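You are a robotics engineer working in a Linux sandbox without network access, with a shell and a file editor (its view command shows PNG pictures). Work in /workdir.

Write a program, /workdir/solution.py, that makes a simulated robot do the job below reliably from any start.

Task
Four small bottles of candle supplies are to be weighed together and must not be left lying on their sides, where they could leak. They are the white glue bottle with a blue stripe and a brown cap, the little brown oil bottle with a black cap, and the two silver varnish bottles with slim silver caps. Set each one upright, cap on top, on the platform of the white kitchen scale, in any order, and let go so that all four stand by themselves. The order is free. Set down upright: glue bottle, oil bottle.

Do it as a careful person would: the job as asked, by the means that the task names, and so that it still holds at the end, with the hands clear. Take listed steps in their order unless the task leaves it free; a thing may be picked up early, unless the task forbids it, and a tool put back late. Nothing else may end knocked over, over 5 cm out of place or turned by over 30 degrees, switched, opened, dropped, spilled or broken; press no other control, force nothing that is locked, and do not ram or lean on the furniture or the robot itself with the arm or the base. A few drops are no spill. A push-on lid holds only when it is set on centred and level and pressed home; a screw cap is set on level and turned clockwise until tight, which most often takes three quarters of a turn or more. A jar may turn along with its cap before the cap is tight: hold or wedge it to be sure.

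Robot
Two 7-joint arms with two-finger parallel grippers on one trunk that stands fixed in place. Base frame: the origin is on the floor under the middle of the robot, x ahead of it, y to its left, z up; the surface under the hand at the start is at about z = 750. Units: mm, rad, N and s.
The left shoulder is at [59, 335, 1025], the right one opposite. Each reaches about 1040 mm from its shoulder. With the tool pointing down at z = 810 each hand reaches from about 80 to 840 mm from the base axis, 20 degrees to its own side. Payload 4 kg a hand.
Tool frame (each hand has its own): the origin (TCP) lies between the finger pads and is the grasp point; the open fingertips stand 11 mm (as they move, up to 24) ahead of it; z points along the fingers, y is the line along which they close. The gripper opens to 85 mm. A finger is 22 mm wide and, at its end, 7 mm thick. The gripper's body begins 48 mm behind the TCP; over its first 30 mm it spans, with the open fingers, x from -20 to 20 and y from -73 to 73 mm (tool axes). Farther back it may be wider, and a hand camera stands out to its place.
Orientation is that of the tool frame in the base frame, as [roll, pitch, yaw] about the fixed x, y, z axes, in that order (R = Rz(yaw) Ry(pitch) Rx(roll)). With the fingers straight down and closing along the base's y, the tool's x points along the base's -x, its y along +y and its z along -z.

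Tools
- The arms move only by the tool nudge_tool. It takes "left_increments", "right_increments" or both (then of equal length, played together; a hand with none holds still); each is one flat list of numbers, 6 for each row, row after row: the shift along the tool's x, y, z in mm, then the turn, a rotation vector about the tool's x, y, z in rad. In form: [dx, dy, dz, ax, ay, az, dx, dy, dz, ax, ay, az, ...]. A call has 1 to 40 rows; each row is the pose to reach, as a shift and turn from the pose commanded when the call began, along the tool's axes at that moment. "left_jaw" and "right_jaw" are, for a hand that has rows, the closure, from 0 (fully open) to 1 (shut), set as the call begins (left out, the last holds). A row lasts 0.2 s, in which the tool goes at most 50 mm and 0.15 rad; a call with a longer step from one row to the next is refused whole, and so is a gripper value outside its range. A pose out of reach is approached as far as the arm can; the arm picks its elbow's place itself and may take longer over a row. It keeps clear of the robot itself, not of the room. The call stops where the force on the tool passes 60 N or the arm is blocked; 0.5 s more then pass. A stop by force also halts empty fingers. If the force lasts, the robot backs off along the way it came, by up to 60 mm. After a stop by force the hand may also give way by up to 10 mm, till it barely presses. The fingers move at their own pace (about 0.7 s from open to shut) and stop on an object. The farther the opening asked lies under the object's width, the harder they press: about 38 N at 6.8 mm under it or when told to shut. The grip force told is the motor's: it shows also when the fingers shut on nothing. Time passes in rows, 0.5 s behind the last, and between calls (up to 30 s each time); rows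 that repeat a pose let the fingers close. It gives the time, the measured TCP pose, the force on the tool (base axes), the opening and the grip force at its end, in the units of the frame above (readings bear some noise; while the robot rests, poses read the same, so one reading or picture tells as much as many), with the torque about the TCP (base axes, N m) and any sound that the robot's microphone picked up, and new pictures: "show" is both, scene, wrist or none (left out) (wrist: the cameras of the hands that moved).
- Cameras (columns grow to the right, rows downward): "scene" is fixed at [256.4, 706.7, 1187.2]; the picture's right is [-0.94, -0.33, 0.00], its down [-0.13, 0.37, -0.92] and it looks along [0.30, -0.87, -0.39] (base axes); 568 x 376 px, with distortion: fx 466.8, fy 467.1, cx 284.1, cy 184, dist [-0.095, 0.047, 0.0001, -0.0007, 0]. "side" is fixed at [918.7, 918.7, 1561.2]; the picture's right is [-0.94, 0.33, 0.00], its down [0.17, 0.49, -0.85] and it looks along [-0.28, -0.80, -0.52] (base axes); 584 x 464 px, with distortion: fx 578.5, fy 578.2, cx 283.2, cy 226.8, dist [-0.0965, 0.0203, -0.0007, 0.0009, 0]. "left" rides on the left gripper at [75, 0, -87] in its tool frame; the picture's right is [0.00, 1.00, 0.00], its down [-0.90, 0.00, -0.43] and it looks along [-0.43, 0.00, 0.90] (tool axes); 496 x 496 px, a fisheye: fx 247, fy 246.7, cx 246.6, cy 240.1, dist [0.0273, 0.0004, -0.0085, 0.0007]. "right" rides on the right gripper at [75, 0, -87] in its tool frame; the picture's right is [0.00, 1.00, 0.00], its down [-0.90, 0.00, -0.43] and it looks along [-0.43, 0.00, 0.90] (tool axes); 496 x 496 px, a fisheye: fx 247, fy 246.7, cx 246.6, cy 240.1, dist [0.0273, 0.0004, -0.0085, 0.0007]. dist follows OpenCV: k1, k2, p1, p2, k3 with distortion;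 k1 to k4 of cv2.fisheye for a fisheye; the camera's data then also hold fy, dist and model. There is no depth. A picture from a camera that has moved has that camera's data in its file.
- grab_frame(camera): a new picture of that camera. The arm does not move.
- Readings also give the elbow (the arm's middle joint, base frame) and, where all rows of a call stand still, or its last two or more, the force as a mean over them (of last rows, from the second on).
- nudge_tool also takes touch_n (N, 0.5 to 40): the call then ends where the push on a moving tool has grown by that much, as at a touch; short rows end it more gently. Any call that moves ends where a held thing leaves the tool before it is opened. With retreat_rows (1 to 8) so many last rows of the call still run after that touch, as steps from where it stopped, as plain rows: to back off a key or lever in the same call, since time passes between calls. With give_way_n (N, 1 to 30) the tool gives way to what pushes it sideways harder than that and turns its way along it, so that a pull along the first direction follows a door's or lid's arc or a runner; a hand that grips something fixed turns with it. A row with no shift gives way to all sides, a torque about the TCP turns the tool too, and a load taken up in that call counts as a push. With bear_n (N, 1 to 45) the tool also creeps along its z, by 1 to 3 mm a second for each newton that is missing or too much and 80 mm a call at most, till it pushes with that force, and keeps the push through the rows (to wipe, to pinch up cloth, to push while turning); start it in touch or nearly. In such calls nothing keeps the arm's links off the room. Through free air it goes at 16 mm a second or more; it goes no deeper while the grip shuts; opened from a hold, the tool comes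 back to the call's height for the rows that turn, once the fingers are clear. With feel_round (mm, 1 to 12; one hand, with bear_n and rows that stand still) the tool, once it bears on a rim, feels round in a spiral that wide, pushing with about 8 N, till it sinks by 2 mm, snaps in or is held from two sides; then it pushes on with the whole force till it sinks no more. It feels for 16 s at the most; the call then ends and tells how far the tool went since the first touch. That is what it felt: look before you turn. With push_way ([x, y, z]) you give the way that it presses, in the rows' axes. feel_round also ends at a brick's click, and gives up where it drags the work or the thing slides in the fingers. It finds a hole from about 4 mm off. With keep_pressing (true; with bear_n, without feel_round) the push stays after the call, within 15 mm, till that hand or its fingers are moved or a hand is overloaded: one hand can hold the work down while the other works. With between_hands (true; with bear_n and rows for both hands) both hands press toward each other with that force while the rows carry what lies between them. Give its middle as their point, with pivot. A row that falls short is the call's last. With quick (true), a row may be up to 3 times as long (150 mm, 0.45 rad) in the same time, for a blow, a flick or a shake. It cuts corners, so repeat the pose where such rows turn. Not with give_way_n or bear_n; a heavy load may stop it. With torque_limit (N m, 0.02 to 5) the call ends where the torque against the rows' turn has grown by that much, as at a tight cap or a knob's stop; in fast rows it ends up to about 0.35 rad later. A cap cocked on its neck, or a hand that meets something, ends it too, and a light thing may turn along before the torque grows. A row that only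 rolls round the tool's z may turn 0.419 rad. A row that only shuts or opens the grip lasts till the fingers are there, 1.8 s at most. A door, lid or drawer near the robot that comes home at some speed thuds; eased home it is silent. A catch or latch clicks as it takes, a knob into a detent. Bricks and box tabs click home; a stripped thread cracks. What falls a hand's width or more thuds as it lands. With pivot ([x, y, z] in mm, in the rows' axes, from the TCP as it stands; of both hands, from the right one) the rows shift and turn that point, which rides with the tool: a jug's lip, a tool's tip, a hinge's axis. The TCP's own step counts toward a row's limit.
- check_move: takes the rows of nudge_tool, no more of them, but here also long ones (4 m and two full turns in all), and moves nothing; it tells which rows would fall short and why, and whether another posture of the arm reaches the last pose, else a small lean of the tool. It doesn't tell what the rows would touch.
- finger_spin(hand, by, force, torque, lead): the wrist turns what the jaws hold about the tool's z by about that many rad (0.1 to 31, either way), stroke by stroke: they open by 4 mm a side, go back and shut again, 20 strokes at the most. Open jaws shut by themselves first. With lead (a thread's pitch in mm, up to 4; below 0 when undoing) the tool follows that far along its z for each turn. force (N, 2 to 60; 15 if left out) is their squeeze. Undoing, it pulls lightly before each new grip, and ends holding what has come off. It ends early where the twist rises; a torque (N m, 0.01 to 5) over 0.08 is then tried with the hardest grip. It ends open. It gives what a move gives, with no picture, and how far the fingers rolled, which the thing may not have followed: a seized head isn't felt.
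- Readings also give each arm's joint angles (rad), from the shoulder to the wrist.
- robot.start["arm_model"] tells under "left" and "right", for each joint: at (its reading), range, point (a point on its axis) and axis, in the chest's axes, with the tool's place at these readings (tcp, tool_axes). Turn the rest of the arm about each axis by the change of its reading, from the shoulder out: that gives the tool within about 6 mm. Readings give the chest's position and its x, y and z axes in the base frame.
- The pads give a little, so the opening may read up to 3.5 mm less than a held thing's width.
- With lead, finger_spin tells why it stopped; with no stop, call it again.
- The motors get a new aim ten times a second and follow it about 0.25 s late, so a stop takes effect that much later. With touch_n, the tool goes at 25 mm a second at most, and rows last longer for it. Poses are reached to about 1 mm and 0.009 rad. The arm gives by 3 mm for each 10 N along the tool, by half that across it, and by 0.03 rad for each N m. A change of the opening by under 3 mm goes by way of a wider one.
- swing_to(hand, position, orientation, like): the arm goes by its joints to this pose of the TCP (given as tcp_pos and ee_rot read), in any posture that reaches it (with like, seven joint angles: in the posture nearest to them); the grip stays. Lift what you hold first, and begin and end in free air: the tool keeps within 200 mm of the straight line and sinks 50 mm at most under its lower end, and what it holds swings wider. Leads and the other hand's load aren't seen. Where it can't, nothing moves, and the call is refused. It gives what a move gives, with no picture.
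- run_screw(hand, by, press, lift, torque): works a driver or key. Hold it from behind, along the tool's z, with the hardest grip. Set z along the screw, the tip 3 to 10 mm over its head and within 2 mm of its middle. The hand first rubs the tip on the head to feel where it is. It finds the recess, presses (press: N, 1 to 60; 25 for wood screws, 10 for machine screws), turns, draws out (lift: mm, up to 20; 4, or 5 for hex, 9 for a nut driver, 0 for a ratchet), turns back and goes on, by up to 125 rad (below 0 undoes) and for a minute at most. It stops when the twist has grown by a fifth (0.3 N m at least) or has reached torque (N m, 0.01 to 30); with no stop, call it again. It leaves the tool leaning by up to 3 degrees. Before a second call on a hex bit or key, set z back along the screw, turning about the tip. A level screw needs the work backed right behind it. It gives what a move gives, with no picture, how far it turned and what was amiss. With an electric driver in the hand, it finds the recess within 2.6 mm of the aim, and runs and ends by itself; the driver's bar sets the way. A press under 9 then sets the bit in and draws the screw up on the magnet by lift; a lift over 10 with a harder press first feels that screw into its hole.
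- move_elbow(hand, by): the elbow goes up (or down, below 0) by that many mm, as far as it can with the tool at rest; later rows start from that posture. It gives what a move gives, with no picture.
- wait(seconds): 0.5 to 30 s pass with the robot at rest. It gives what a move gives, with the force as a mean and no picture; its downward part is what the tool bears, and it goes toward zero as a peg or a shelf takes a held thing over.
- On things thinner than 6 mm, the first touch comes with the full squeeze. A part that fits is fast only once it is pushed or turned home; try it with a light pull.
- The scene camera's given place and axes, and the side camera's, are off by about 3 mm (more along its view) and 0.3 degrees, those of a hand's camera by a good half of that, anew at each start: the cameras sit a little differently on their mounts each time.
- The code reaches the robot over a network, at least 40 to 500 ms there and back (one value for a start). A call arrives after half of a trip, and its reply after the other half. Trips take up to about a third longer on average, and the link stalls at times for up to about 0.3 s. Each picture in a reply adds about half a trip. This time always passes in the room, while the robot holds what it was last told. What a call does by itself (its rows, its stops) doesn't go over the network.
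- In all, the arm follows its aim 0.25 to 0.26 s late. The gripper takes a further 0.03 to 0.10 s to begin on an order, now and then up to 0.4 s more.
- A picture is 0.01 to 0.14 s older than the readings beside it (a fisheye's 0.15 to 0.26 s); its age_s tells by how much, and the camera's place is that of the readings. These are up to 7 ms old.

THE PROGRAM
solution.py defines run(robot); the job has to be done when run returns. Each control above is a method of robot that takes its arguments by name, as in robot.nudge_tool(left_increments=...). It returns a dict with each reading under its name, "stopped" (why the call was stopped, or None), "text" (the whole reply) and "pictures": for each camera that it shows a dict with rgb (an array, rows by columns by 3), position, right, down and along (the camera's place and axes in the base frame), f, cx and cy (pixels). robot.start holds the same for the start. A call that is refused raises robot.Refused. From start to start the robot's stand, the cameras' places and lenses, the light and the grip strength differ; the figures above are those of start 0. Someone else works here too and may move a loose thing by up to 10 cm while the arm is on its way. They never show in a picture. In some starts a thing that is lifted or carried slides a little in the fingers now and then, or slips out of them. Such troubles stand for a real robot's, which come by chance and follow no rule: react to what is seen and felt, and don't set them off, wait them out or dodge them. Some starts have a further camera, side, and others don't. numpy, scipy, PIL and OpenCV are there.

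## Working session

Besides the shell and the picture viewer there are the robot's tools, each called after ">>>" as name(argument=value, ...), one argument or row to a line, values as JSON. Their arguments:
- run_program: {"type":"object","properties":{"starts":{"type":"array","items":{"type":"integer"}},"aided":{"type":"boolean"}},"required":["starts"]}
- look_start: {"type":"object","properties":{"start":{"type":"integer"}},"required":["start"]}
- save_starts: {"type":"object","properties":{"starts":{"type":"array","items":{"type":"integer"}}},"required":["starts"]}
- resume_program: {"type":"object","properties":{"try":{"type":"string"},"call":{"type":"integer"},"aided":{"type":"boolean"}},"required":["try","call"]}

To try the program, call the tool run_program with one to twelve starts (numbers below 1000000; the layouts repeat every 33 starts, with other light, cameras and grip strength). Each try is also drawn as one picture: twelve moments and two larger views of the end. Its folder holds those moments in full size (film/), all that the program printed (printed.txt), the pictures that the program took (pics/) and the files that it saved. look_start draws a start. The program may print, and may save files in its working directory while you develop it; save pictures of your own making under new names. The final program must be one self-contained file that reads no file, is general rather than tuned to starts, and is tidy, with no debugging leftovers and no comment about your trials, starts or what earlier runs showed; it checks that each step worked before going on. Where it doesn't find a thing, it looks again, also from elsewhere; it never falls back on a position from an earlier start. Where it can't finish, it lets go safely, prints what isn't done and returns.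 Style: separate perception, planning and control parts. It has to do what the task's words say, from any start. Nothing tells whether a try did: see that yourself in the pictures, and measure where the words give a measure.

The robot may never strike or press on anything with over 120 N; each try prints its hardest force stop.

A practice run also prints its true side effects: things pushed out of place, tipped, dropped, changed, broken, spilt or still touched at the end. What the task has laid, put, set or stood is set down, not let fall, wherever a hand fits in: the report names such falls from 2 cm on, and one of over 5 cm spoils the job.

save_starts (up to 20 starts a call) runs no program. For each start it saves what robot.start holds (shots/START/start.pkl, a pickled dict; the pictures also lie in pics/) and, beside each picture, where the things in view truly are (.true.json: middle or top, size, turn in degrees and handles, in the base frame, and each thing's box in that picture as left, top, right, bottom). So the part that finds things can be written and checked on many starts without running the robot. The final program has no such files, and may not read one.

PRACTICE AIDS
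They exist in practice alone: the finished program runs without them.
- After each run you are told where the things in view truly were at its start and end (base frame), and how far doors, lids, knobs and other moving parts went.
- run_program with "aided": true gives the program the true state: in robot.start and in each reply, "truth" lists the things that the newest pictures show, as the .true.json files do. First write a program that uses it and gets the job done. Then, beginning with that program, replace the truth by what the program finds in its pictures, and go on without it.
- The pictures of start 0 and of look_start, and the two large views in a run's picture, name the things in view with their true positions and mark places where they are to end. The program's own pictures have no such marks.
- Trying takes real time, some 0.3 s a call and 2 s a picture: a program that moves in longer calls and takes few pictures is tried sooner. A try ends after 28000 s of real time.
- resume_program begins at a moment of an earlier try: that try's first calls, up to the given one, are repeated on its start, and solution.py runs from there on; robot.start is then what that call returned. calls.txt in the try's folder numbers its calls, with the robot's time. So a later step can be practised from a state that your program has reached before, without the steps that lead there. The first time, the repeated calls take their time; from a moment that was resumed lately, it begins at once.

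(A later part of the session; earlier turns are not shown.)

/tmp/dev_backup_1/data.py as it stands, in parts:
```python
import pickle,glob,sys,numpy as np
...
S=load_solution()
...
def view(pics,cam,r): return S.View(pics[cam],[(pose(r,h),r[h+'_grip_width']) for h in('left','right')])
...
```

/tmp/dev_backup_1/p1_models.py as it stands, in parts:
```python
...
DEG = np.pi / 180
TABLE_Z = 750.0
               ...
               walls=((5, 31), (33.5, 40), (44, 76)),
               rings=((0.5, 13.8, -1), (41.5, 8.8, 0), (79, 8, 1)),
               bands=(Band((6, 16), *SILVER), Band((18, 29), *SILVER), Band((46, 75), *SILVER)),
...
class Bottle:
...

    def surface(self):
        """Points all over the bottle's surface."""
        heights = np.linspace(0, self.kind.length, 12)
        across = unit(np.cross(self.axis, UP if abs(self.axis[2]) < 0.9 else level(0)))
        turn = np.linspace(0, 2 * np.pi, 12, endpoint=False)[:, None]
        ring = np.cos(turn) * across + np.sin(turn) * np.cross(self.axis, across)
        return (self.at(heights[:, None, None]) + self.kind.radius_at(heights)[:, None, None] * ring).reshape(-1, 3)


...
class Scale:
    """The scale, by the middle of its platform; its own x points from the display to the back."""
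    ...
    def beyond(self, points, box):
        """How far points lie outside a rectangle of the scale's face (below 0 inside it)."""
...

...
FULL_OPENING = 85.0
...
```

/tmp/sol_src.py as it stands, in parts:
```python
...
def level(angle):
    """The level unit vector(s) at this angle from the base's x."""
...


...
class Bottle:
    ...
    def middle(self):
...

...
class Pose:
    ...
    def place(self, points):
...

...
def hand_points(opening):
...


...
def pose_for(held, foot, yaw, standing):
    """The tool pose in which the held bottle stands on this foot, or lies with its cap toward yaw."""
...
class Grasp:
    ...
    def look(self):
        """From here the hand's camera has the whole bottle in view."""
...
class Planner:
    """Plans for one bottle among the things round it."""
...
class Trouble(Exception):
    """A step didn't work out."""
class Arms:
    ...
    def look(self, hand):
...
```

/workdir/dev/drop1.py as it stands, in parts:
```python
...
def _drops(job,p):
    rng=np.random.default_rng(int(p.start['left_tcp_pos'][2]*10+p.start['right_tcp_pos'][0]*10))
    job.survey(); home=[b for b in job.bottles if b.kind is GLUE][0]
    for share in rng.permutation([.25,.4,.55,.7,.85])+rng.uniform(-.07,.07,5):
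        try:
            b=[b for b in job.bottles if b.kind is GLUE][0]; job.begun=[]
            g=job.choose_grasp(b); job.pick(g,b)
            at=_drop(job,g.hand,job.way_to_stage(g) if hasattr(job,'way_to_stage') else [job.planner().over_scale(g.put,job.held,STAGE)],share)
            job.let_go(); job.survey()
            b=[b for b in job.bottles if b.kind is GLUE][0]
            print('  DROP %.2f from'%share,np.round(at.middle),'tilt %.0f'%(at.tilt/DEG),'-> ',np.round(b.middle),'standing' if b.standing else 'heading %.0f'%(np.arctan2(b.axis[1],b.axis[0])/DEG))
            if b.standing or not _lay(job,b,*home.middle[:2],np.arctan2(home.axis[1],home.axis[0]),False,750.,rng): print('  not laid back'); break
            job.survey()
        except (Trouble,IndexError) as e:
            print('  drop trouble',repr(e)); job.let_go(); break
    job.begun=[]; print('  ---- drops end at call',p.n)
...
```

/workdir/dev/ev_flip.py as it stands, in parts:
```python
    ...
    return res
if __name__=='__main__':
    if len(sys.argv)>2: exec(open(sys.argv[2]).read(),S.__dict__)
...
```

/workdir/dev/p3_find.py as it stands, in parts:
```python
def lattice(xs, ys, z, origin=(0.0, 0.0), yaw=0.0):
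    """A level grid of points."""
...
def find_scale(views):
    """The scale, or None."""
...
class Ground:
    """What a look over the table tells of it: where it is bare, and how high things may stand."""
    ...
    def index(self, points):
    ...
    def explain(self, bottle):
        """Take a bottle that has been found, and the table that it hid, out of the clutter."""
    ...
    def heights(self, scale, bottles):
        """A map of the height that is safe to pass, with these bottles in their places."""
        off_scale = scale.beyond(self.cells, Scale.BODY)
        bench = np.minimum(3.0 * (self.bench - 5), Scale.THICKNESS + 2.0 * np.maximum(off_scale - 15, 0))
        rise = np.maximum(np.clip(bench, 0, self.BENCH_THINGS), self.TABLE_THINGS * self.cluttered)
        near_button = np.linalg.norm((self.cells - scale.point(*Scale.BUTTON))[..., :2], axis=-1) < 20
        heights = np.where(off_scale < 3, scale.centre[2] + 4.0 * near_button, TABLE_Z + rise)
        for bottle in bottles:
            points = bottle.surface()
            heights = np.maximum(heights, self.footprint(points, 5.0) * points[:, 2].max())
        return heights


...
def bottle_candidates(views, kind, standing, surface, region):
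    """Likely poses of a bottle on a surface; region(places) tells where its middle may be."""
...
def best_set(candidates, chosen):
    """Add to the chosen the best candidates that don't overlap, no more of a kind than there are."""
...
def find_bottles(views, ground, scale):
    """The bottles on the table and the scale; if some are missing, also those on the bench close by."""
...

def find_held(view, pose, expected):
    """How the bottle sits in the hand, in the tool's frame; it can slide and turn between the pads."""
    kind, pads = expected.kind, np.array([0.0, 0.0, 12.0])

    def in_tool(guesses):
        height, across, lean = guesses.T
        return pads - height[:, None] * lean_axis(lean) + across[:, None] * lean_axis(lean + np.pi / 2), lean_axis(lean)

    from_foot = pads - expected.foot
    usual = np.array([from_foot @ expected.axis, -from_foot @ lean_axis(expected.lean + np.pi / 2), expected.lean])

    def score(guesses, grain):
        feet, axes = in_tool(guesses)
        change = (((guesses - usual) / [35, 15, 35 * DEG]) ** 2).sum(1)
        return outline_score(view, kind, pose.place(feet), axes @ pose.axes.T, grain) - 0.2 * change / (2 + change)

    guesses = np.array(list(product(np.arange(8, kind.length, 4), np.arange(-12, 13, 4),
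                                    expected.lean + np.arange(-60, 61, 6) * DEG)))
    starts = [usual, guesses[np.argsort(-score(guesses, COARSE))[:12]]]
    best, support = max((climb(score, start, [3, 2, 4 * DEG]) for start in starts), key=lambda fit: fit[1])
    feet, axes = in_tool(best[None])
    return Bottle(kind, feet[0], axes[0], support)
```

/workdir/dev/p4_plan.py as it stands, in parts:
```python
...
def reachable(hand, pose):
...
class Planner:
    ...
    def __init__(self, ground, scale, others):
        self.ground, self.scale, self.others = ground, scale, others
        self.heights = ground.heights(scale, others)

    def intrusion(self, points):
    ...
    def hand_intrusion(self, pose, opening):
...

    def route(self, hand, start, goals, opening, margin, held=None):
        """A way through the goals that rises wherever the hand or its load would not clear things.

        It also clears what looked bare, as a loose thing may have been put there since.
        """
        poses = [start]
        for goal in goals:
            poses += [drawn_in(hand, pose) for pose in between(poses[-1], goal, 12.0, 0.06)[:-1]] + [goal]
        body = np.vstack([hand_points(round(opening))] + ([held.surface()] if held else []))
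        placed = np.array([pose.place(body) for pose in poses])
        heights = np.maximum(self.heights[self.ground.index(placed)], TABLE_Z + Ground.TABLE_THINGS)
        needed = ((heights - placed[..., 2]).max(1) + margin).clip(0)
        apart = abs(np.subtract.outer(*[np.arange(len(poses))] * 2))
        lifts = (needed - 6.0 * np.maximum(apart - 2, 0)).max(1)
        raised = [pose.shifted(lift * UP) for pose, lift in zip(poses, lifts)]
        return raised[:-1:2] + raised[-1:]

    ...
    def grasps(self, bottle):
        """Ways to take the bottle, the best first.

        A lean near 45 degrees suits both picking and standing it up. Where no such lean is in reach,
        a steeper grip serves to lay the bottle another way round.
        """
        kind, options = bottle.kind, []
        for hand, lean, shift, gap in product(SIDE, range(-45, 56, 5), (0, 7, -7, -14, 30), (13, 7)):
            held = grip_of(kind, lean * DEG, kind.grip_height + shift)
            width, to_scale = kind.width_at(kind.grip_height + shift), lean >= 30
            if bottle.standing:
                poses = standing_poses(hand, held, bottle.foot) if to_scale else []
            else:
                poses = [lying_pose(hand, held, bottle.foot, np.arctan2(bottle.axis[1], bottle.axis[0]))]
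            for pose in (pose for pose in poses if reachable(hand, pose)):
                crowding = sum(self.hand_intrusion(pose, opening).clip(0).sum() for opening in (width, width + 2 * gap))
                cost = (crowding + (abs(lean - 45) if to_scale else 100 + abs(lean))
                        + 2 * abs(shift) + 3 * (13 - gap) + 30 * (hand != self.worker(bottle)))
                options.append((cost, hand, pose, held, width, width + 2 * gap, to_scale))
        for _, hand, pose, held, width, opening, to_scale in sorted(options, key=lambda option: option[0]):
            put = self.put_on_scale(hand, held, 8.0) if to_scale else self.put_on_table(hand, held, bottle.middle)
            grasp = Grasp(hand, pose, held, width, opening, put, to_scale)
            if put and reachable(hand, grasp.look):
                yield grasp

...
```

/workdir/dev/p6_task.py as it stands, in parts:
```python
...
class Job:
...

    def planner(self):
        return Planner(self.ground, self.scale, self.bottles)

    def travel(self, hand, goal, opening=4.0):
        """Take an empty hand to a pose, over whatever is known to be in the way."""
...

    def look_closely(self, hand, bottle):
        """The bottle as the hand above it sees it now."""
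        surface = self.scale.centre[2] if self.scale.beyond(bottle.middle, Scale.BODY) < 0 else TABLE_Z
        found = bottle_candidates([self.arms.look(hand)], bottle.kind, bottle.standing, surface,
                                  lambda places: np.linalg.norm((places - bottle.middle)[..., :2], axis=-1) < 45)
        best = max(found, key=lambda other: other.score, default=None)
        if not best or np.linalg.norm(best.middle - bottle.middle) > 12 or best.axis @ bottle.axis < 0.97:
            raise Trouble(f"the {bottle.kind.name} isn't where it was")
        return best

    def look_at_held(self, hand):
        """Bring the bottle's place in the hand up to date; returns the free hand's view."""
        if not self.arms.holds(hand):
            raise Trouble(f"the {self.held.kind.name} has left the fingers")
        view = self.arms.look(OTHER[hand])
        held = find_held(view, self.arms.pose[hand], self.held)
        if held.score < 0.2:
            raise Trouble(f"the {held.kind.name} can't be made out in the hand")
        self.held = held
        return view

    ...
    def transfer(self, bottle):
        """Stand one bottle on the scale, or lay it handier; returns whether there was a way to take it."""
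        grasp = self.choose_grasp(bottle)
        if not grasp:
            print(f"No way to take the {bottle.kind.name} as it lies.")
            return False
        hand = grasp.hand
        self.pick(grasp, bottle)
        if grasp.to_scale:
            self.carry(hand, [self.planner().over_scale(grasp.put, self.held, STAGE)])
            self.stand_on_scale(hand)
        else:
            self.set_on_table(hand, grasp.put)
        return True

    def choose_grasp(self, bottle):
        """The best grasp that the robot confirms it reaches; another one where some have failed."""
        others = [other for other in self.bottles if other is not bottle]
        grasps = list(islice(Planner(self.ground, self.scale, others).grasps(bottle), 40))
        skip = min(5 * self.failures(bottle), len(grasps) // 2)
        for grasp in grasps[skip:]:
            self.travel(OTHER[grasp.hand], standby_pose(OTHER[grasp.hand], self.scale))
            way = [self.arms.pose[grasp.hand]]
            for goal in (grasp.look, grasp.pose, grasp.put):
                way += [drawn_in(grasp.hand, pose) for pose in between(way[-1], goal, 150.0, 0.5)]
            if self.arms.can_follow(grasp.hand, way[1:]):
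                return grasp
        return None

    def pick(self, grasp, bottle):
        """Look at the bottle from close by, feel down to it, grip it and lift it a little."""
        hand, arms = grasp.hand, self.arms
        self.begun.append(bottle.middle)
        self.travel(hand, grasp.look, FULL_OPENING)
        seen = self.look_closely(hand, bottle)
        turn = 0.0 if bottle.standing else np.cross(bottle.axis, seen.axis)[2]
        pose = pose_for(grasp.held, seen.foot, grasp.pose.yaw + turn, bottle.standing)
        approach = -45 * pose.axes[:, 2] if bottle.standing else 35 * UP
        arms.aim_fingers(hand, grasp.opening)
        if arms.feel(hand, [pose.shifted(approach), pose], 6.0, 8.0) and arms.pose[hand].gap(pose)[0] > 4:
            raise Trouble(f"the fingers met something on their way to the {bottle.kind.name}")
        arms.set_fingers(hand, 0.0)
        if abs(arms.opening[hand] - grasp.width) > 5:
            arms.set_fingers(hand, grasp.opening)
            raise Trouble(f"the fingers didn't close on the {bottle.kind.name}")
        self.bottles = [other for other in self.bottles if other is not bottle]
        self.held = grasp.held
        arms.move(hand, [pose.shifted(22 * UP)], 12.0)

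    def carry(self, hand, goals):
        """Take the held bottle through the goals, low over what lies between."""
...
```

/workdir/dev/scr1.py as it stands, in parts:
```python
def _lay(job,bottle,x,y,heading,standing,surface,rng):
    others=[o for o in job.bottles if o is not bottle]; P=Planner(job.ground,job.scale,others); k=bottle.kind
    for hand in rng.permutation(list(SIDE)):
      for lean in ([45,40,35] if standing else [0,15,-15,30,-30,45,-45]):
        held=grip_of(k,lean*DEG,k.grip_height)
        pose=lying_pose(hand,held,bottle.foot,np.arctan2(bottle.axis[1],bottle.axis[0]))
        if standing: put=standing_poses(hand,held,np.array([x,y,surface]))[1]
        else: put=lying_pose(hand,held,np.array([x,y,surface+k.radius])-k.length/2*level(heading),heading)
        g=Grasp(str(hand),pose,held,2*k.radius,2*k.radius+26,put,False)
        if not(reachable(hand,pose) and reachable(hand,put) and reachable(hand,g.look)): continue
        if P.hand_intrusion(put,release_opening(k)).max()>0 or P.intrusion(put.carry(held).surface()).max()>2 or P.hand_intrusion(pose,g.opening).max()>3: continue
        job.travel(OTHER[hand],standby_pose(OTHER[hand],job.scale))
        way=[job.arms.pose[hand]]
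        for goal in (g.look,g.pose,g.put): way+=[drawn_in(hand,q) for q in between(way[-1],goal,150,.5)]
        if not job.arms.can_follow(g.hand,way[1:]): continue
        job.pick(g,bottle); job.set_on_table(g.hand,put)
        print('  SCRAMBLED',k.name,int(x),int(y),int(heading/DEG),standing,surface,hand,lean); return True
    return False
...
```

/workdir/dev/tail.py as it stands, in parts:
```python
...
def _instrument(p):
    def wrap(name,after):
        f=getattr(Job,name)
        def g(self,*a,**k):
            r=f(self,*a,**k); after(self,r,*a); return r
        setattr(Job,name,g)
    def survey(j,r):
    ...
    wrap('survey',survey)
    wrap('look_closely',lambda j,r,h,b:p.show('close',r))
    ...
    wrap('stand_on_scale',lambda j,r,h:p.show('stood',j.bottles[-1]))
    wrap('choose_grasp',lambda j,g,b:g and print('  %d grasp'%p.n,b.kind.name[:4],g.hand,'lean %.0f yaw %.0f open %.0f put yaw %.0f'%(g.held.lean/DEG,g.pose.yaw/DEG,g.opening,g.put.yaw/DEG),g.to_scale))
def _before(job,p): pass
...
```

```bash
cd /workdir/dev && python - <<'EOF'
def sub(f,a,b):
    s=open(f).read(); assert s.count(a)==1,(f,a,s.count(a))
    open(f,'w').write(s.replace(a,b))
sub('p1_models.py','rings=((0.5, 13.8, -1), (41.5, 8.8, 0), (79, 8, 1)),','rings=((0.5, 13.8, -1), (79, 8, 1)),')
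sub('p1_models.py','''    def surface(self):
''','''    def matches(self, other):
        return np.linalg.norm(self.middle - other.middle) < 10 and self.axis @ other.axis > 0.98

    def surface(self):
''')
sub('p3_find.py','''def find_held(''','''def find_again(view, scale, bottle, others):
    """The bottle as a close view shows it, in any posture near the place where it was thought to be, or None."""
    def nearby(places):
        return np.linalg.norm((places - bottle.middle)[..., :2], axis=-1) < 45

    surface = scale.centre[2] if scale.beyond(bottle.middle, Scale.BODY) < 0 else TABLE_Z
    candidates = [found for standing in (False, True)
                  for found in bottle_candidates([view], bottle.kind, standing, surface, nearby)]
    return next(iter(best_set(candidates, others)[len(others):]), None)


def find_held(''')
f='p6_task.py'
s=open(f).read()
a=s.index('    def look_closely('); b=s.index('    def look_at_held(')
s=s[:a]+'''    def look_closely(self, grasp, bottle):
        """The bottle as the hand sees it from above, just before the grasp."""
        self.travel(grasp.hand, grasp.look, FULL_OPENING)
        others = self.others(bottle)
        seen = find_again(self.arms.look(grasp.hand), self.scale, bottle, others)
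        if not seen:
            self.begun.append(bottle.middle)
            raise Trouble(f"the {bottle.kind.name} isn't where it was")
        self.bottles = others + [seen]
        return seen

'''+s[b:]
open(f,'w').write(s)
sub(f,'''        grasp = self.choose_grasp(bottle)
        if not grasp:
            print(f"No way to take the {bottle.kind.name} as it lies.")
            return False
        hand = grasp.hand
        self.pick(grasp, bottle)
''','''        for _ in range(3):
            grasp = self.choose_grasp(bottle)
            if not grasp:
                print(f"No safe way to take the {bottle.kind.name} as it lies.")
                return False
            believed, bottle = bottle, self.look_closely(grasp, bottle)
            if bottle.matches(believed):
                break
        else:
            raise Trouble(f"the looks at the {bottle.kind.name} don't agree")
        hand = grasp.hand
        self.pick(grasp, bottle)
''')
sub(f,'''        others = [other for other in self.bottles if other is not bottle]
        grasps = list(islice(Planner(self.ground, self.scale, others).grasps(bottle), 40))
''','''        grasps = list(islice(Planner(self.ground, self.scale, self.others(bottle)).grasps(bottle), 40))
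''')
sub(f,'''    def planner(self):
''','''    def others(self, bottle):
        return [other for other in self.bottles if other is not bottle]

    def planner(self):
''')
sub(f,'''        """Look at the bottle from close by, feel down to it, grip it and lift it a little."""
        hand, arms = grasp.hand, self.arms
        self.begun.append(bottle.middle)
        self.travel(hand, grasp.look, FULL_OPENING)
        seen = self.look_closely(hand, bottle)
        turn = 0.0 if bottle.standing else np.cross(bottle.axis, seen.axis)[2]
        pose = pose_for(grasp.held, seen.foot, grasp.pose.yaw + turn, bottle.standing)
''','''        """Feel down to the bottle, grip it and lift it a little."""
        hand, arms = grasp.hand, self.arms
        self.begun.append(bottle.middle)
        turn = 0.0 if bottle.standing else np.cross(grasp.pose.carry(grasp.held).axis, bottle.axis)[2]
        pose = pose_for(grasp.held, bottle.foot, grasp.pose.yaw + turn, bottle.standing)
''')
sub(f,'''        self.bottles = [other for other in self.bottles if other is not bottle]
        self.held = grasp.held
''','''        self.bottles, self.held = self.others(bottle), grasp.held
''')
sub('scr1.py','job.pick(g,bottle);','job.pick(g,job.look_closely(g,bottle));')
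sub('drop1.py','job.pick(g,b)','job.pick(g,job.look_closely(g,b))')
sub('tail.py',"'lean %.0f yaw %.0f open %.0f put yaw %.0f'%(g.held.lean/DEG,g.pose.yaw/DEG,g.opening,g.put.yaw/DEG)","'lean %.0f yaw %.0f roll %.0f h %.0f w %.0f open %.0f put yaw %.0f'%(g.held.lean/DEG,g.pose.yaw/DEG,g.pose.roll/DEG,-g.held.foot@g.held.axis-17*np.sin(g.held.lean),g.width,g.opening,g.put.yaw/DEG)")
EOF
cat > ev_wall.py <<'EOF'
from ev_flip import *
import itertools
def one(path):
    log=pickle.load(open(path,'rb'))[:4]
    vs=[view(e[2],list(e[2])[0],e[3]) for e in log]
    scale=S.find_scale(vs[2:]) or S.find_scale(vs[:2]); g=S.Ground(vs[:2]); bs=S.find_bottles(vs,g,scale)
    for b in bs: g.explain(b)
    g.cells=None
    return path.split('/')[3],scale,g,[(b.kind.name,b.foot,b.axis,b.score) for b in bs]
if __name__=='__main__':
    paths=sorted(glob.glob('/workdir/runs/01[1356]*/log.pkl'))
    with Pool(2) as P: R=P.map(one,paths,1)
    pickle.dump(R,open('/tmp/surveys.pkl','wb'))
    for n,sc,g,bs in R:
        rows=g.bench>0; edge=[round(float(g.XS[np.argmax(rows[:,g.index(np.array([0,sc.centre[1]+dy]))[1]])]-sc.centre[0]+843)) for dy in(-420,-320,-190,0,200)]
        print(n,len(bs),'edge',edge,[round(b[3],2) for b in bs])
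EOF
time python ev_wall.py
```

```text
011_start18 4 edge [699, 699, 699, 699, 696] [0.86, 0.85, 0.63, 0.53]
011_start19 4 edge [697, 697, 697, 697, 697] [0.84, 0.84, 0.63, 0.55]
011_start20 4 edge [694, 694, 696, 696, 696] [0.9, 0.81, 0.62, 0.58]
011_start21 4 edge [696, 696, 698, 698, 698] [0.86, 0.83, 0.64, 0.55]
011_start22 4 edge [696, 699, 699, 699, 699] [0.85, 0.83, 0.59, 0.57]
011_start9 4 edge [695, 697, 697, 697, 697] [0.85, 0.77, 0.63, 0.57]
013_start27 4 edge [699, 699, 702, 704, 704] [0.89, 0.83, 0.59, 0.52]
013_start28 4 edge [696, 698, 698, 698, 698] [0.89, 0.82, 0.6, 0.57]
013_start29 4 edge [701, 701, 701, 698, 696] [0.82, 0.79, 0.61, 0.54]
013_start30 4 edge [696, 696, 699, 699, 699] [0.87, 0.79, 0.64, 0.55]
013_start31 4 edge [699, 699, 699, 699, 696] [0.86, 0.83, 0.64, 0.56]
013_start32 4 edge [697, 697, 697, 697, 697] [0.87, 0.81, 0.64, 0.6]
013_start40 4 edge [695, 697, 697, 697, 697] [0.85, 0.84, 0.62, 0.53]
013_start41 4 edge [696, 698, 698, 698, 698] [0.88, 0.83, 0.59, 0.55]
013_start42 4 edge [699, 699, 699, 699, 699] [0.9, 0.77, 0.66, 0.6]
013_start43 4 edge [694, 694, 697, 697, 697] [0.87, 0.84, 0.63, 0.53]
015_start45 4 edge [696, 699, 699, 699, 699] [0.86, 0.75, 0.61, 0.58]
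015_start46 4 edge [697, 697, 699, 699, 699] [0.86, 0.84, 0.59, 0.52]
015_start47 4 edge [698, 698, 698, 698, 696] [0.86, 0.83, 0.62, 0.56]
015_start48 4 edge [696, 696, 699, 699, 696] [0.87, 0.79, 0.65, 0.58]
016_start49 4 edge [696, 696, 699, 699, 699] [0.86, 0.85, 0.65, 0.54]
016_start50 4 edge [697, 697, 697, 697, 697] [0.89, 0.82, 0.61, 0.59]
016_start51 4 edge [694, 696, 696, 696, 696] [0.83, 0.8, 0.6, 0.53]
real	1m50.417s
user	3m29.042s
sys	0m1.818s
```

```bash
cd /workdir/dev && python - <<'EOF'
def sub(f,a,b):
    s=open(f).read(); assert s.count(a)==1,(f,a,s.count(a))
    open(f,'w').write(s.replace(a,b))
f='p3_find.py'
sub(f,'''        """A map of the height that is safe to pass, with these bottles in their places."""
''','''        """A map of the height that is safe to pass, with these bottles in their places.

        The crowded bench behind the table counts as a wall, but for a hollow round the scale.
        """
''')
sub(f,'np.minimum(3.0 * (self.bench - 5),','np.minimum(15.0 * (self.bench - 7),')
f='p4_plan.py'
sub(f,'''        self.heights = ground.heights(scale, others)
''','''        self.heights, self.without_bottles = ground.heights(scale, others), ground.heights(scale, [])
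''')
sub(f,'''    def route(''','''    def fouls_bench(self, pose, opening):
        """Whether more of the hand than its fingertips would be among the things on the bench."""
        points = pose.place(hand_points(round(opening)))
        points = points[points[:, 2] > TABLE_Z + Ground.TABLE_THINGS]
        return (self.without_bottles[self.ground.index(points)] > points[:, 2]).any()

    def route(''')
sub(f,'''            for pose in (pose for pose in poses if reachable(hand, pose)):
                crowding = sum(self.hand_intrusion(pose, opening).clip(0).sum() for opening in (width, width + 2 * gap))
''','''            for pose in poses:
                if not reachable(hand, pose) or self.fouls_bench(pose, width + 2 * gap):
                    continue
                crowding = sum(self.hand_intrusion(pose, opening).clip(0).sum() for opening in (width, width + 2 * gap))
''')
EOF
cat > t28.py <<'EOF'
from data import *
R=pickle.load(open('/tmp/surveys.pkl','rb')); K={k.name:k for k in S.KINDS}
def desc(g): return 'none' if g is None else '%s%d/h%d/o%d%s'%(g.hand[0],round(g.held.lean/S.DEG),round(-g.held.foot@g.held.axis-17*np.sin(g.held.lean)),g.opening,'' if g.to_scale else 'R')
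for n,sc,g,bs in R:
    g.cells=S.lattice(g.XS,g.YS,S.TABLE_Z)
    bs=sorted([S.Bottle(K[k],f,a,s) for k,f,a,s in bs],key=lambda b:b.middle[1])
    print(n[4:],[desc(next(S.Planner(g,sc,bs[i+1:]).grasps(b),None)) for i,b in enumerate(bs)])
n,sc,g,bs=R[6]; n,sc,g,bs=R[7]
for k in S.KINDS:
  for x in(640,655,670,685):
    row=[]
    for h in range(-180,180,30):
        a=S.level(h*S.DEG); b=S.Bottle(k,np.array([x,-170,750+k.radius])-a*k.length/2,a)
        row.append('-' if b.surface()[:,0].max()>716 else desc(next(S.Planner(g,sc,[]).grasps(b),None)).split('/o')[0])
    print(k.name[:4],x,' '.join(r.ljust(8) for r in row))
EOF
time python t28.py
```

```text
start18 ['r30/h32/o58', 'r45/h26/o56', 'r45/h27/o49', 'r45/h19/o56']
start19 ['r-25/h62/o55R', 'r45/h26/o56', 'r45/h27/o49', 'r45/h26/o56']
start20 ['r30/h32/o58', 'r45/h26/o56', 'r45/h27/o49', 'r45/h33/o56']
start21 ['r30/h32/o58', 'r45/h26/o56', 'r45/h27/o49', 'r50/h33/o56']
start22 ['r30/h32/o58', 'r45/h26/o56', 'r45/h27/o49', 'r45/h33/o56']
start9 ['r15/h62/o55R', 'r45/h33/o56', 'r45/h27/o49', 'r45/h56/o43']
start27 ['r30/h32/o58', 'r45/h26/o56', 'r45/h27/o49', 'r45/h26/o56']
start28 ['r30/h32/o58', 'r45/h26/o56', 'r45/h27/o49', 'r45/h26/o56']
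start29 ['r35/h32/o58', 'r45/h26/o56', 'r45/h27/o49', 'r50/h33/o56']
start30 ['r30/h32/o58', 'r45/h26/o56', 'r45/h27/o49', 'r55/h33/o56']
start31 ['r30/h32/o58', 'r45/h26/o56', 'r45/h27/o49', 'r45/h26/o56']
start32 ['r30/h32/o58', 'r45/h26/o56', 'r45/h27/o49', 'r45/h26/o56']
start40 ['r30/h32/o58', 'r45/h26/o56', 'r45/h27/o49', 'r45/h26/o56']
start41 ['r30/h32/o58', 'r45/h26/o56', 'r45/h27/o49', 'r45/h33/o56']
start42 ['r35/h25/o58', 'r45/h33/o56', 'r45/h27/o49', 'r45/h56/o43']
start43 ['r30/h32/o58', 'r45/h26/o56', 'r45/h27/o49', 'r45/h26/o56']
start45 ['r35/h25/o58', 'r45/h26/o56', 'r55/h34/o49', 'r45/h56/o43']
start46 ['r30/h32/o58', 'r45/h26/o56', 'r45/h27/o49', 'r45/h26/o56']
start47 ['r30/h32/o58', 'r45/h26/o56', 'r45/h27/o49', 'r55/h33/o56']
start48 ['r35/h25/o58', 'r45/h26/o56', 'r45/h34/o49', 'r45/h56/o43']
start49 ['r30/h32/o58', 'r45/h26/o56', 'r45/h27/o49', 'r45/h26/o56']
start50 ['r30/h32/o58', 'r45/h26/o56', 'r45/h27/o49', 'r45/h26/o56']
start51 ['r30/h32/o58', 'r45/h26/o56', 'r45/h27/o49', 'r45/h26/o56']
glue 640 r45/h32  r45/h32  r45/h32  r0/h32   r0/h32   r0/h32   r0/h32   r-5/h32  r0/h32   l50/h32  l45/h32  l45/h32 
glue 655 r45/h32  r45/h32  r45/h32  none     r-15/h32 r0/h32   r0/h32   r-5/h32  r-15/h32 none     l45/h32  l45/h32 
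glue 670 r45/h32  r45/h39  r45/h62  none     r-40/h25 r0/h32   r0/h32   r0/h32   r-40/h25 none     l45/h62  l45/h39 
glue 685 -        -        -        none     -        -        -        -        -        none     -        -       
oil  640 r45/h27  r45/h27  r45/h27  r0/h27   r0/h27   r0/h27   r0/h27   r-5/h27  r0/h27   l50/h27  l45/h27  l45/h27 
oil  655 r45/h27  r45/h27  r45/h27  none     r-10/h27 r0/h27   r0/h27   r-5/h27  r-10/h27 none     l45/h27  l45/h27 
oil  670 r45/h27  r45/h27  r45/h34  none     r-45/h27 r0/h27   r0/h27   r0/h27   r-45/h27 none     l45/h34  l45/h27 
oil  685 -        -        r55/h57  none     none     -        -        -        none     none     l55/h57  -       
varn 640 r45/h26  r45/h26  r45/h26  r0/h26   r0/h26   r0/h26   r0/h26   r-5/h26  r0/h26   l55/h26  l45/h26  l45/h26 
varn 655 r45/h26  r45/h26  r45/h26  none     r-10/h26 r0/h26   r0/h26   r-5/h26  r-10/h26 none     l45/h26  l45/h26 
varn 670 r45/h26  r45/h33  r45/h56  none     r-45/h26 r0/h26   r0/h26   r0/h26   r-45/h26 none     l45/h56  l45/h33 
varn 685 -        -        -        none     none     -        -        -        none     none     -        -       
real	1m20.478s
user	1m16.476s
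sys	0m2.162s
```

```bash
cd /workdir && cat dev/build.sh && cat dev/p1_models.py dev/p2_percept.py
```

```text
#!/bin/bash
cd /workdir/dev; cat p[0-9]_*.py "$@" > ../solution.py; python -c "import ast;ast.parse(open('/workdir/solution.py').read())" && wc -l ../solution.py
"""Stand four small bottles upright on the platform of a kitchen scale.

A lying bottle is gripped with the hand leaning over its cap, so that a quarter turn about the
fingers' closing line stands it up with the hand leaning the other way. The free hand's camera
watches from the side while the bottle is set down.

Parts: models (sizes of things), perception, planning, control and the task.
Units: mm, rad, N. Places are in the robot's base frame unless a name says otherwise.
"""
from dataclasses import dataclass, replace
from functools import lru_cache
from itertools import islice, product

import cv2
import numpy as np
from scipy.spatial.transform import Rotation

# ======================================================================================
# Models
# ======================================================================================

UP = np.array([0.0, 0.0, 1.0])
DEG = np.pi / 180
TABLE_Z = 750.0
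SIDE = {"right": -1, "left": 1}
OTHER = {"right": "left", "left": "right"}


def unit(v):
    return v / (np.linalg.norm(v, axis=-1, keepdims=True) + 1e-12)


def level(angle):
    """The level unit vector(s) at this angle from the base's x."""
    angle = np.asarray(angle, float)
    return np.stack([np.cos(angle), np.sin(angle), np.zeros_like(angle)], -1)


def lean_axis(lean):
    """The way a held bottle points in the tool's frame; at a lean above 0 its cap is toward the wrist."""
    return -level(lean)[..., [0, 2, 1]]


def wrapped(angle, around=0.0):
    return (angle - around + np.pi) % (2 * np.pi) - np.pi + around


@dataclass(frozen=True)
class Band:
    """A stretch of a bottle and the range of its colour, against the picture's usual colour."""
    heights: tuple
    brightness: tuple
    redness: tuple
    blueness: tuple


@dataclass(frozen=True)
class Kind:
    """A sort of bottle, as a body of revolution; heights are measured from its foot."""
    name: str
    count: int
    profile: tuple      # (height, radius) along the outline
    walls: tuple        # (from, to): stretches of the outline that show as clean edges
    rings: tuple        # (height, radius, facing): -1 foot's rim, 1 top's rim, 0 painted line
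    bands: tuple
    grip_height: float  # where the middle of the pads holds it best

    def radius_at(self, height):
        return np.interp(height, *zip(*self.profile))

    def width_at(self, height):
        """The fingers' opening on the bottle, with the pads' middle at this height."""
        return 2 * self.radius_at(height + np.linspace(-10, 10, 9)).max()

    @property
    def radius(self):
        return max(r for _, r in self.profile)

    @property
    def length(self):
        return self.profile[-1][0]


SILVER = ((-0.7, 0.4), (-0.03, 0.1), (-0.06, 0.04))
GLUE = Kind("glue bottle", 1,
            profile=((0, 15.5), (2, 16.4), (40, 16.4), (43, 14.8), (83, 14.4), (85, 13)),
            walls=((3, 39), (46, 81)),
            rings=((0, 15.5, -1), (18, 16.4, 0), (43, 15.2, 0), (84.5, 13.8, 1)),
            bands=(Band((4, 15), (-1.1, 0.0), (-0.2, 0.08), (0.2, 1.1)),
                   Band((22, 38), (-0.4, 0.6), (-0.05, 0.2), (-0.12, 0.1)),
                   Band((49, 79), (-1.1, -0.3), (0.07, 0.3), (-0.3, -0.1))),
            grip_height=32)
OIL = Kind("oil bottle", 1,
           profile=((0, 10.5), (2, 11.7), (38, 11.7), (46, 7), (49.5, 7), (50, 10.1), (64, 10.1), (64.5, 8.3),
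                    (73, 8.2)),
           walls=((3, 37), (39, 45), (52, 62), (66, 71)),
           rings=((0, 10.8, -1), (35, 11.7, 0), (73, 8, 1)),
           bands=(Band((13, 32), (-1.4, 0.6), (-0.05, 0.3), (-0.25, 0.05)),
                  Band((37, 45), (-1.6, 0.0), (0.0, 0.3), (-0.25, 0.02)),
                  Band((52, 71), (-1.6, -0.6), (-0.05, 0.12), (-0.07, 0.05))),
           grip_height=27)
VARNISH = Kind("varnish bottle", 2,
               profile=((0, 13), (4, 15.3), (32, 15.3), (37, 13.4), (41, 9), (78, 8.3), (79, 7.8)),
               walls=((5, 31), (33.5, 40), (44, 76)),
               rings=((0.5, 13.8, -1), (79, 8, 1)),
               bands=(Band((6, 16), *SILVER), Band((18, 29), *SILVER), Band((46, 75), *SILVER)),
               grip_height=26)
KINDS = (GLUE, OIL, VARNISH)
BOTTLE_COUNT = sum(kind.count for kind in KINDS)


@dataclass
class Bottle:
    kind: Kind
    foot: np.ndarray
    axis: np.ndarray    # unit vector from foot to cap
    score: float = 0.0

    def at(self, height):
        return self.foot + height * self.axis

    @property
    def middle(self):
        return self.at(self.kind.length / 2)

    @property
    def tilt(self):
        return np.arccos(np.clip(self.axis[2], -1, 1))

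    @property
    def standing(self):
        return self.tilt < 30 * DEG

    @property
    def lean(self):
        """Of a bottle given in the tool's frame."""
        return np.arctan2(-self.axis[2], -self.axis[0])

    def matches(self, other):
        return np.linalg.norm(self.middle - other.middle) < 10 and self.axis @ other.axis > 0.98

    def surface(self):
        """Points all over the bottle's surface."""
        heights = np.linspace(0, self.kind.length, 12)
        across = unit(np.cross(self.axis, UP if abs(self.axis[2]) < 0.9 else level(0)))
        turn = np.linspace(0, 2 * np.pi, 12, endpoint=False)[:, None]
        ring = np.cos(turn) * across + np.sin(turn) * np.cross(self.axis, across)
        return (self.at(heights[:, None, None]) + self.kind.radius_at(heights)[:, None, None] * ring).reshape(-1, 3)


@dataclass
class Scale:
    """The scale, by the middle of its platform; its own x points from the display to the back."""
    centre: np.ndarray
    yaw: float
    THICKNESS = 18.0
    BODY = ((-130, 85), (-82, 82))
    PLATFORM = ((-70, 70), (-73, 73))
    DISPLAY = ((-117, -93), (-29.5, 29.5))
    BUTTON = (-104.5, -54.5)
    BUTTON_RADIUS = 9.0

    def point(self, x, y, z=0.0):
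        return self.centre + x * level(self.yaw) + y * level(self.yaw + np.pi / 2) + z * UP

    def beyond(self, points, box):
        """How far points lie outside a rectangle of the scale's face (below 0 inside it)."""
        offset = points - self.centre
        x, y = offset @ level(self.yaw), offset @ level(self.yaw + np.pi / 2)
        (x0, x1), (y0, y1) = box
        return np.maximum(np.maximum(x0 - x, x - x1), np.maximum(y0 - y, y - y1))

    def carries(self, bottle):
        """Whether the bottle stands with its whole foot on the platform."""
        return bottle.standing and self.beyond(bottle.foot, self.PLATFORM) < -bottle.kind.radius


@dataclass(frozen=True)
class Pose:
    """A tool pose: from fingers down with the camera toward -x, it is rolled, pitched and yawed.

    A pitch above 0 puts the camera under the hand. The yaw counts whole turns, as the wrist does.
    """
    at: np.ndarray
    yaw: float
    pitch: float
    roll: float = 0.0

    @property
    def axes(self):
        turn = Rotation.from_euler("ZYX", [self.yaw, -self.pitch, self.roll])
        return turn.as_matrix() * [-1, 1, -1]

    @staticmethod
    def from_axes(at, axes, near_yaw):
        yaw, pitch, roll = Rotation.from_matrix(axes * [-1, 1, -1]).as_euler("ZYX")
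        return Pose(np.array(at, float), wrapped(yaw, near_yaw), -pitch, roll)

    def shifted(self, by):
        return replace(self, at=self.at + by)

    def toward(self, other, share):
        mine, its = (np.array([*p.at, p.yaw, p.pitch, p.roll]) for p in (self, other))
        mixed = mine + share * (its - mine)
        return Pose(mixed[:3], *mixed[3:])

    def gap(self, other):
        """Distance and angle to another pose."""
        turn = np.linalg.norm([other.yaw - self.yaw, other.pitch - self.pitch, other.roll - self.roll])
        return np.linalg.norm(other.at - self.at), turn

    def place(self, points):
        return self.at + points @ self.axes.T

    def carry(self, held):
        """The bottle in the base frame, given in the tool's frame."""
        return replace(held, foot=self.place(held.foot), axis=self.axes @ held.axis)

    def take(self, bottle):
        """The bottle in the tool's frame."""
        return replace(bottle, foot=(bottle.foot - self.at) @ self.axes, axis=bottle.axis @ self.axes)


SHOULDER = np.array([59.0, 335.0, 1025.0])  # the left one
UPPER_ARM, FOREARM, WRIST_TO_TCP = 420.8, 314.4, 309.5
FULL_OPENING = 85.0
PAD_HALF_WIDTH = 11.0
CAMERA_IN_TOOL, CAMERA_AXIS = np.array([75.0, 0.0, -87.0]), np.array([-0.43, 0.0, 0.90])


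def fingertip(opening):
    """How far the fingertips stand ahead of the TCP; they swing on 57 mm links."""
    return min(24.0, np.sqrt(57.0 ** 2 - (opening / 2 - 5) ** 2) - 32.0)


def hand_parts(opening):
    """The hand as a list of eight-cornered blocks in the tool's frame."""
    def block(near, far):
        return np.array([(x, y, z) for xs, ys, z in (near, far) for x in xs for y in ys], float)

    half, tip = opening / 2, fingertip(opening)
    pad, link = (-PAD_HALF_WIDTH, PAD_HALF_WIDTH), (-14, 14)
    finger = [block((pad, (half, half + 7), tip), (pad, (half, half + 13), tip - 8)),
              block((pad, (half, half + 13), tip - 8), (pad, (half, half + 14), tip - 38)),
              block((link, (half + 2, half + 24), tip - 38), (link, (half + 4, half + 33), tip - 48)),
              block(((-19.5, 19.5), (half + 1, half + 15), tip - 38), ((-19.5, 19.5), (4, 20), -88)),
              block((link, (half + 14, half + 33), tip - 48), (link, (50, 70), -88))]
    body = [block(((-15, 15), (-22, 22), -48), ((-20, 20), (-42, 42), -85)),
            block(((-20, 20), (-42, 42), -85), ((-37, 37), (-37, 37), -105)),
            block(((-37, 37), (-37, 37), -105), ((-42, 42), (-42, 42), -200)),
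            block(((-42, 42), (-42, 42), -200), ((-45, 45), (-45, 45), -340)),
            block(((-54, -30), (-18, 18), -85), ((-54, -30), (-18, 18), -120)),
            block(((35, 80), (-48, 48), -140), ((35, 80), (-48, 48), -170))]
    camera = np.array([(x, y, z) for x, z in ((62, -95), (88, -84), (70, -116), (98, -105)) for y in (-15, 15)], float)
    return finger + [part * [1, -1, 1] for part in finger] + body + [camera]


def block_points(corners, steps):
    """A lattice of points through an eight-cornered block."""
    t = np.linspace(0, 1, steps)
    mix = np.stack([1 - t, t], -1)
    return np.einsum("ia,jb,kc,abcd->ijkd", mix, mix, mix, corners.reshape(2, 2, 2, 3)).reshape(-1, 3)


@lru_cache(maxsize=None)
def hand_points(opening):
    return np.vstack([block_points(part, 4) for part in hand_parts(opening)])


# ======================================================================================
# Perception
# ======================================================================================

FINE, COARSE = 0, 1
EDGE = 0.025   # edge strength above which a place is no plain surface
BELIEVED = 0.3  # score from which a bottle counts as seen
SIGHT = 480.0  # beyond this distance a hand's camera shows too little of a bottle


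def lookup(image, pixels):
    """Bilinear samples of an image at pixel places of any shape; zero outside it."""
    flat = pixels.reshape(-1, 2).astype(np.float32)
    padded = np.pad(flat, ((0, -len(flat) % 1024), (0, 0))).reshape(-1, 1024, 2)
    values = cv2.remap(image, padded, None, cv2.INTER_LINEAR)
    return values.reshape(padded.shape[0] * 1024, -1)[:len(flat)].reshape(*pixels.shape[:-1], -1)


def blurred(image, sigma):
    return cv2.GaussianBlur(image, (0, 0), sigma)


class View:
    """A picture from a hand's fisheye camera, prepared for comparing models with it."""

    def __init__(self, picture, hands):
        """hands: the (pose, opening) of every hand that may be in the picture."""
        self.picture = picture
        self.position = np.asarray(picture["position"], np.float32)
        self.axes = np.array([picture["right"], picture["down"], picture["along"]], np.float32)
        rgb = picture["rgb"].astype(np.float32)
        red, green, blue = cv2.split(np.log(blurred(rgb, 0.7) + 12))
        # brightness, redness and blueness: logarithms, so exposure and colour cast only add to them
        self.colour = cv2.merge([(red + green + blue) / 3, red - green, blue - (red + green) / 2])
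        self.strength, self.edges = self._edge_fields()
        self.clear_to = self._hidden_from(hands)
        self.colour -= np.median(self.colour[self.clear_to >= SIGHT], 0)

    def _edge_fields(self):
        """Edge strength, and fine and coarse fields of edge direction (as doubled angles)."""
        colour = self.colour.copy()
        colour[..., 1:] = 2.5 * blurred(colour[..., 1:], 0.8)
        dx, dy = (cv2.Sobel(colour, cv2.CV_32F, *order, scale=1 / 8) for order in ((1, 0), (0, 1)))
        xx, yy, xy = (dx * dx).sum(-1), (dy * dy).sum(-1), (dx * dy).sum(-1)
        energy = xx + yy
        field = cv2.merge([xx - yy, 2 * xy]) / (0.6 * energy + 0.4 * blurred(energy, 2.5) + 0.03 ** 2)[..., None]
        return np.sqrt(energy), (blurred(field, 0.6), 1.3 * blurred(field, 2.2))

    def _hidden_from(self, hands):
        """For each pixel, the distance from which on a hand hides what is there."""
        rows, columns = self.strength.shape
        v, u = np.mgrid[:rows, :columns]
        off_centre = np.hypot(u - self.picture["cx"], v - self.picture["cy"])
        clear_to = np.where(off_centre < 1.07 * self.picture["f"], SIGHT, 0).astype(np.float32)
        for pose, opening in hands:
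            for part in hand_parts(opening):
                points = pose.place(block_points(part, 3))
                offset = points - self.position
                ahead = unit(offset) @ self.axes[2] > 0.25
                distance = np.linalg.norm(offset.mean(0))
                if ahead.sum() >= 3 and distance > 30:
                    mask = np.zeros((rows, columns), np.uint8)
                    cv2.fillConvexPoly(mask, cv2.convexHull(self.project(points[ahead]).round().astype(np.int32)), 1)
                    clear_to[mask > 0] = np.minimum(clear_to[mask > 0], distance - 5)
        return cv2.erode(clear_to, np.ones((7, 7), np.uint8), borderValue=0)

    def project(self, points):
        local = ((points - self.position) @ self.axes.T).astype(np.float32)
        x, y, z = local[..., 0], local[..., 1], local[..., 2]
        off_axis = np.hypot(x, y) + 1e-6
        angle = np.arctan2(off_axis, z)
        k, square = [float(c) for c in self.picture["dist"]], angle * angle
        spread = angle * (1 + square * (k[0] + square * (k[1] + square * (k[2] + square * k[3])))) / off_axis
        p = self.picture
        return np.stack([p["f"] * x * spread + p["cx"], p["fy"] * y * spread + p["cy"]], -1)

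    def sees(self, points, pixels=None):
        pixels = self.project(points) if pixels is None else pixels
        return lookup(self.clear_to, pixels)[..., 0] > np.linalg.norm(points - self.position, axis=-1)

    def sample(self, image, points):
        return lookup(image, self.project(points))

    def edge_support(self, points, tangents, grain):
        """How well the picture shows edges at these points along these tangents, and which it sees."""
        pixels = self.project(points)
        step = self.project(points + tangents) - pixels
        du, dv = step[..., 0], step[..., 1]
        field = lookup(self.edges[grain], pixels)
        support = (field[..., 0] * (dv * dv - du * du) - field[..., 1] * 2 * du * dv) / (du * du + dv * dv + 1e-6)
        seen = self.sees(points, pixels)
        return support * seen, seen


def facing_axes(view, feet, axes):
    """The camera's height along each bottle, its distance from the axis, and two axes across it."""
    to_camera = view.position - feet
    along = (to_camera * axes).sum(-1, keepdims=True)
    across = to_camera - along * axes
    near = unit(across)
    return along, np.linalg.norm(across, axis=-1, keepdims=True), near, np.cross(axes, near)


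def outline_support(view, kind, feet, axes, grain):
    """Edge support at points round a bottle's outline, for many poses at once.

    Also tells which points are seen, and where the outline's parts begin: two sides, then the rings.
    """
    feet, axes = feet.astype(np.float32), axes.astype(np.float32)
    along, distance, near, aside = facing_axes(view, feet, axes)
    spacing = 4.0 if grain == FINE else 8.0
    heights = np.concatenate([np.linspace(a, b, max(2, round((b - a) / spacing))) for a, b in kind.walls])
    radii = kind.radius_at(heights)
    slopes = kind.radius_at(heights + 0.5) - kind.radius_at(heights - 0.5)
    grazing = np.arccos(np.clip((radii + slopes * (along - heights)) / distance, -0.95, 0.95))
    # columns: height, radius, angle round the axis, and the tangent's axial, radial and circling parts
    parts = [(heights, radii, side * grazing, 1.0, slopes, 0.0) for side in (-1, 1)]
    arc = np.linspace(-0.9, 0.9, 5 if grain == FINE else 3)
    for height, radius, facing in kind.rings:
        parts.append((height, radius, arc + np.pi * (facing * (along - height) > 0), 0.0, 0.0, 1.0))
    height, radius, angle, axial, radial, circling = (
        np.concatenate(column, 1, dtype=np.float32)[..., None]
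        for column in zip(*(np.broadcast_arrays(*part) for part in parts)))
    cos, sin, axes = np.cos(angle), np.sin(angle), axes[:, None]
    outward = cos * near[:, None] + sin * aside[:, None]
    onward = cos * aside[:, None] - sin * near[:, None]
    points = feet[:, None] + height * axes + radius * outward
    support, seen = view.edge_support(points, axial * axes + radial * outward + circling * onward, grain)
    return support, seen, np.cumsum([0] + [part[2].shape[1] for part in parts[:-1]])


def outline_score(view, kind, feet, axes, grain):
    """Mean edge support over what the view sees of the outline; less where it sees little of it."""
    support, seen, _ = outline_support(view, kind, feet, axes, grain)
    return support.mean(1) / np.maximum(seen.mean(1), 0.7)


def colour_match(view, bottle):
    """1 where the bottle's bands have their colours, falling to 0 where they haven't."""
    _, _, near, aside = facing_axes(view, bottle.foot, bottle.axis)
    turn = np.linspace(-0.8, 0.8, 5)[:, None]
    misfits = []
    for band in bottle.kind.bands:
        heights = np.linspace(*band.heights, 4)[:, None, None]
        points = bottle.at(heights) + bottle.kind.radius_at(heights) * (np.cos(turn) * near + np.sin(turn) * aside)
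        colours = view.sample(view.colour, points)[view.sees(points)]
        if len(colours) >= 5:
            low, high = np.transpose([band.brightness, band.redness, band.blueness])
            colour = np.median(colours, 0)
            misfits.append(np.abs(colour - np.clip(colour, low, high)) @ [2.5, 8.0, 6.0])
    return float(np.exp(-np.sum(misfits))) if len(misfits) >= 2 else 0.0


def evidence(view, bottle):
    """How surely a view shows this bottle: by its whole outline, its weakest part and its colours."""
    support, seen, starts = outline_support(view, bottle.kind, bottle.foot[None], bottle.axis[None], FINE)
    parts = np.add.reduceat(support[0], starts) / np.maximum(np.add.reduceat(seen[0], starts), 1)
    weakest = min(parts[0], parts[1], parts[2:].mean())
    return float((support.mean() / max(seen.mean(), 0.7) + weakest) / 2 * colour_match(view, bottle))


def climb(score, start, spread, count=300, rounds=7):
    """Maximise score(guesses, grain) by sampling ever closer round the best guesses so far."""
    random = np.random.default_rng(0)
    best, spread = np.atleast_2d(np.asarray(start, float)), np.asarray(spread, float)
    for turn in range(rounds):
        parents = best[random.integers(len(best), size=count)]
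        guesses = np.vstack([best, parents + random.normal(size=parents.shape) * spread * 0.6 ** turn])
        scores = score(guesses, COARSE if turn < 2 else FINE)
        order = np.argsort(-scores)[:max(2, 16 - 3 * turn)]
        best = guesses[order]
    return best[0], float(scores[order[0]])
```

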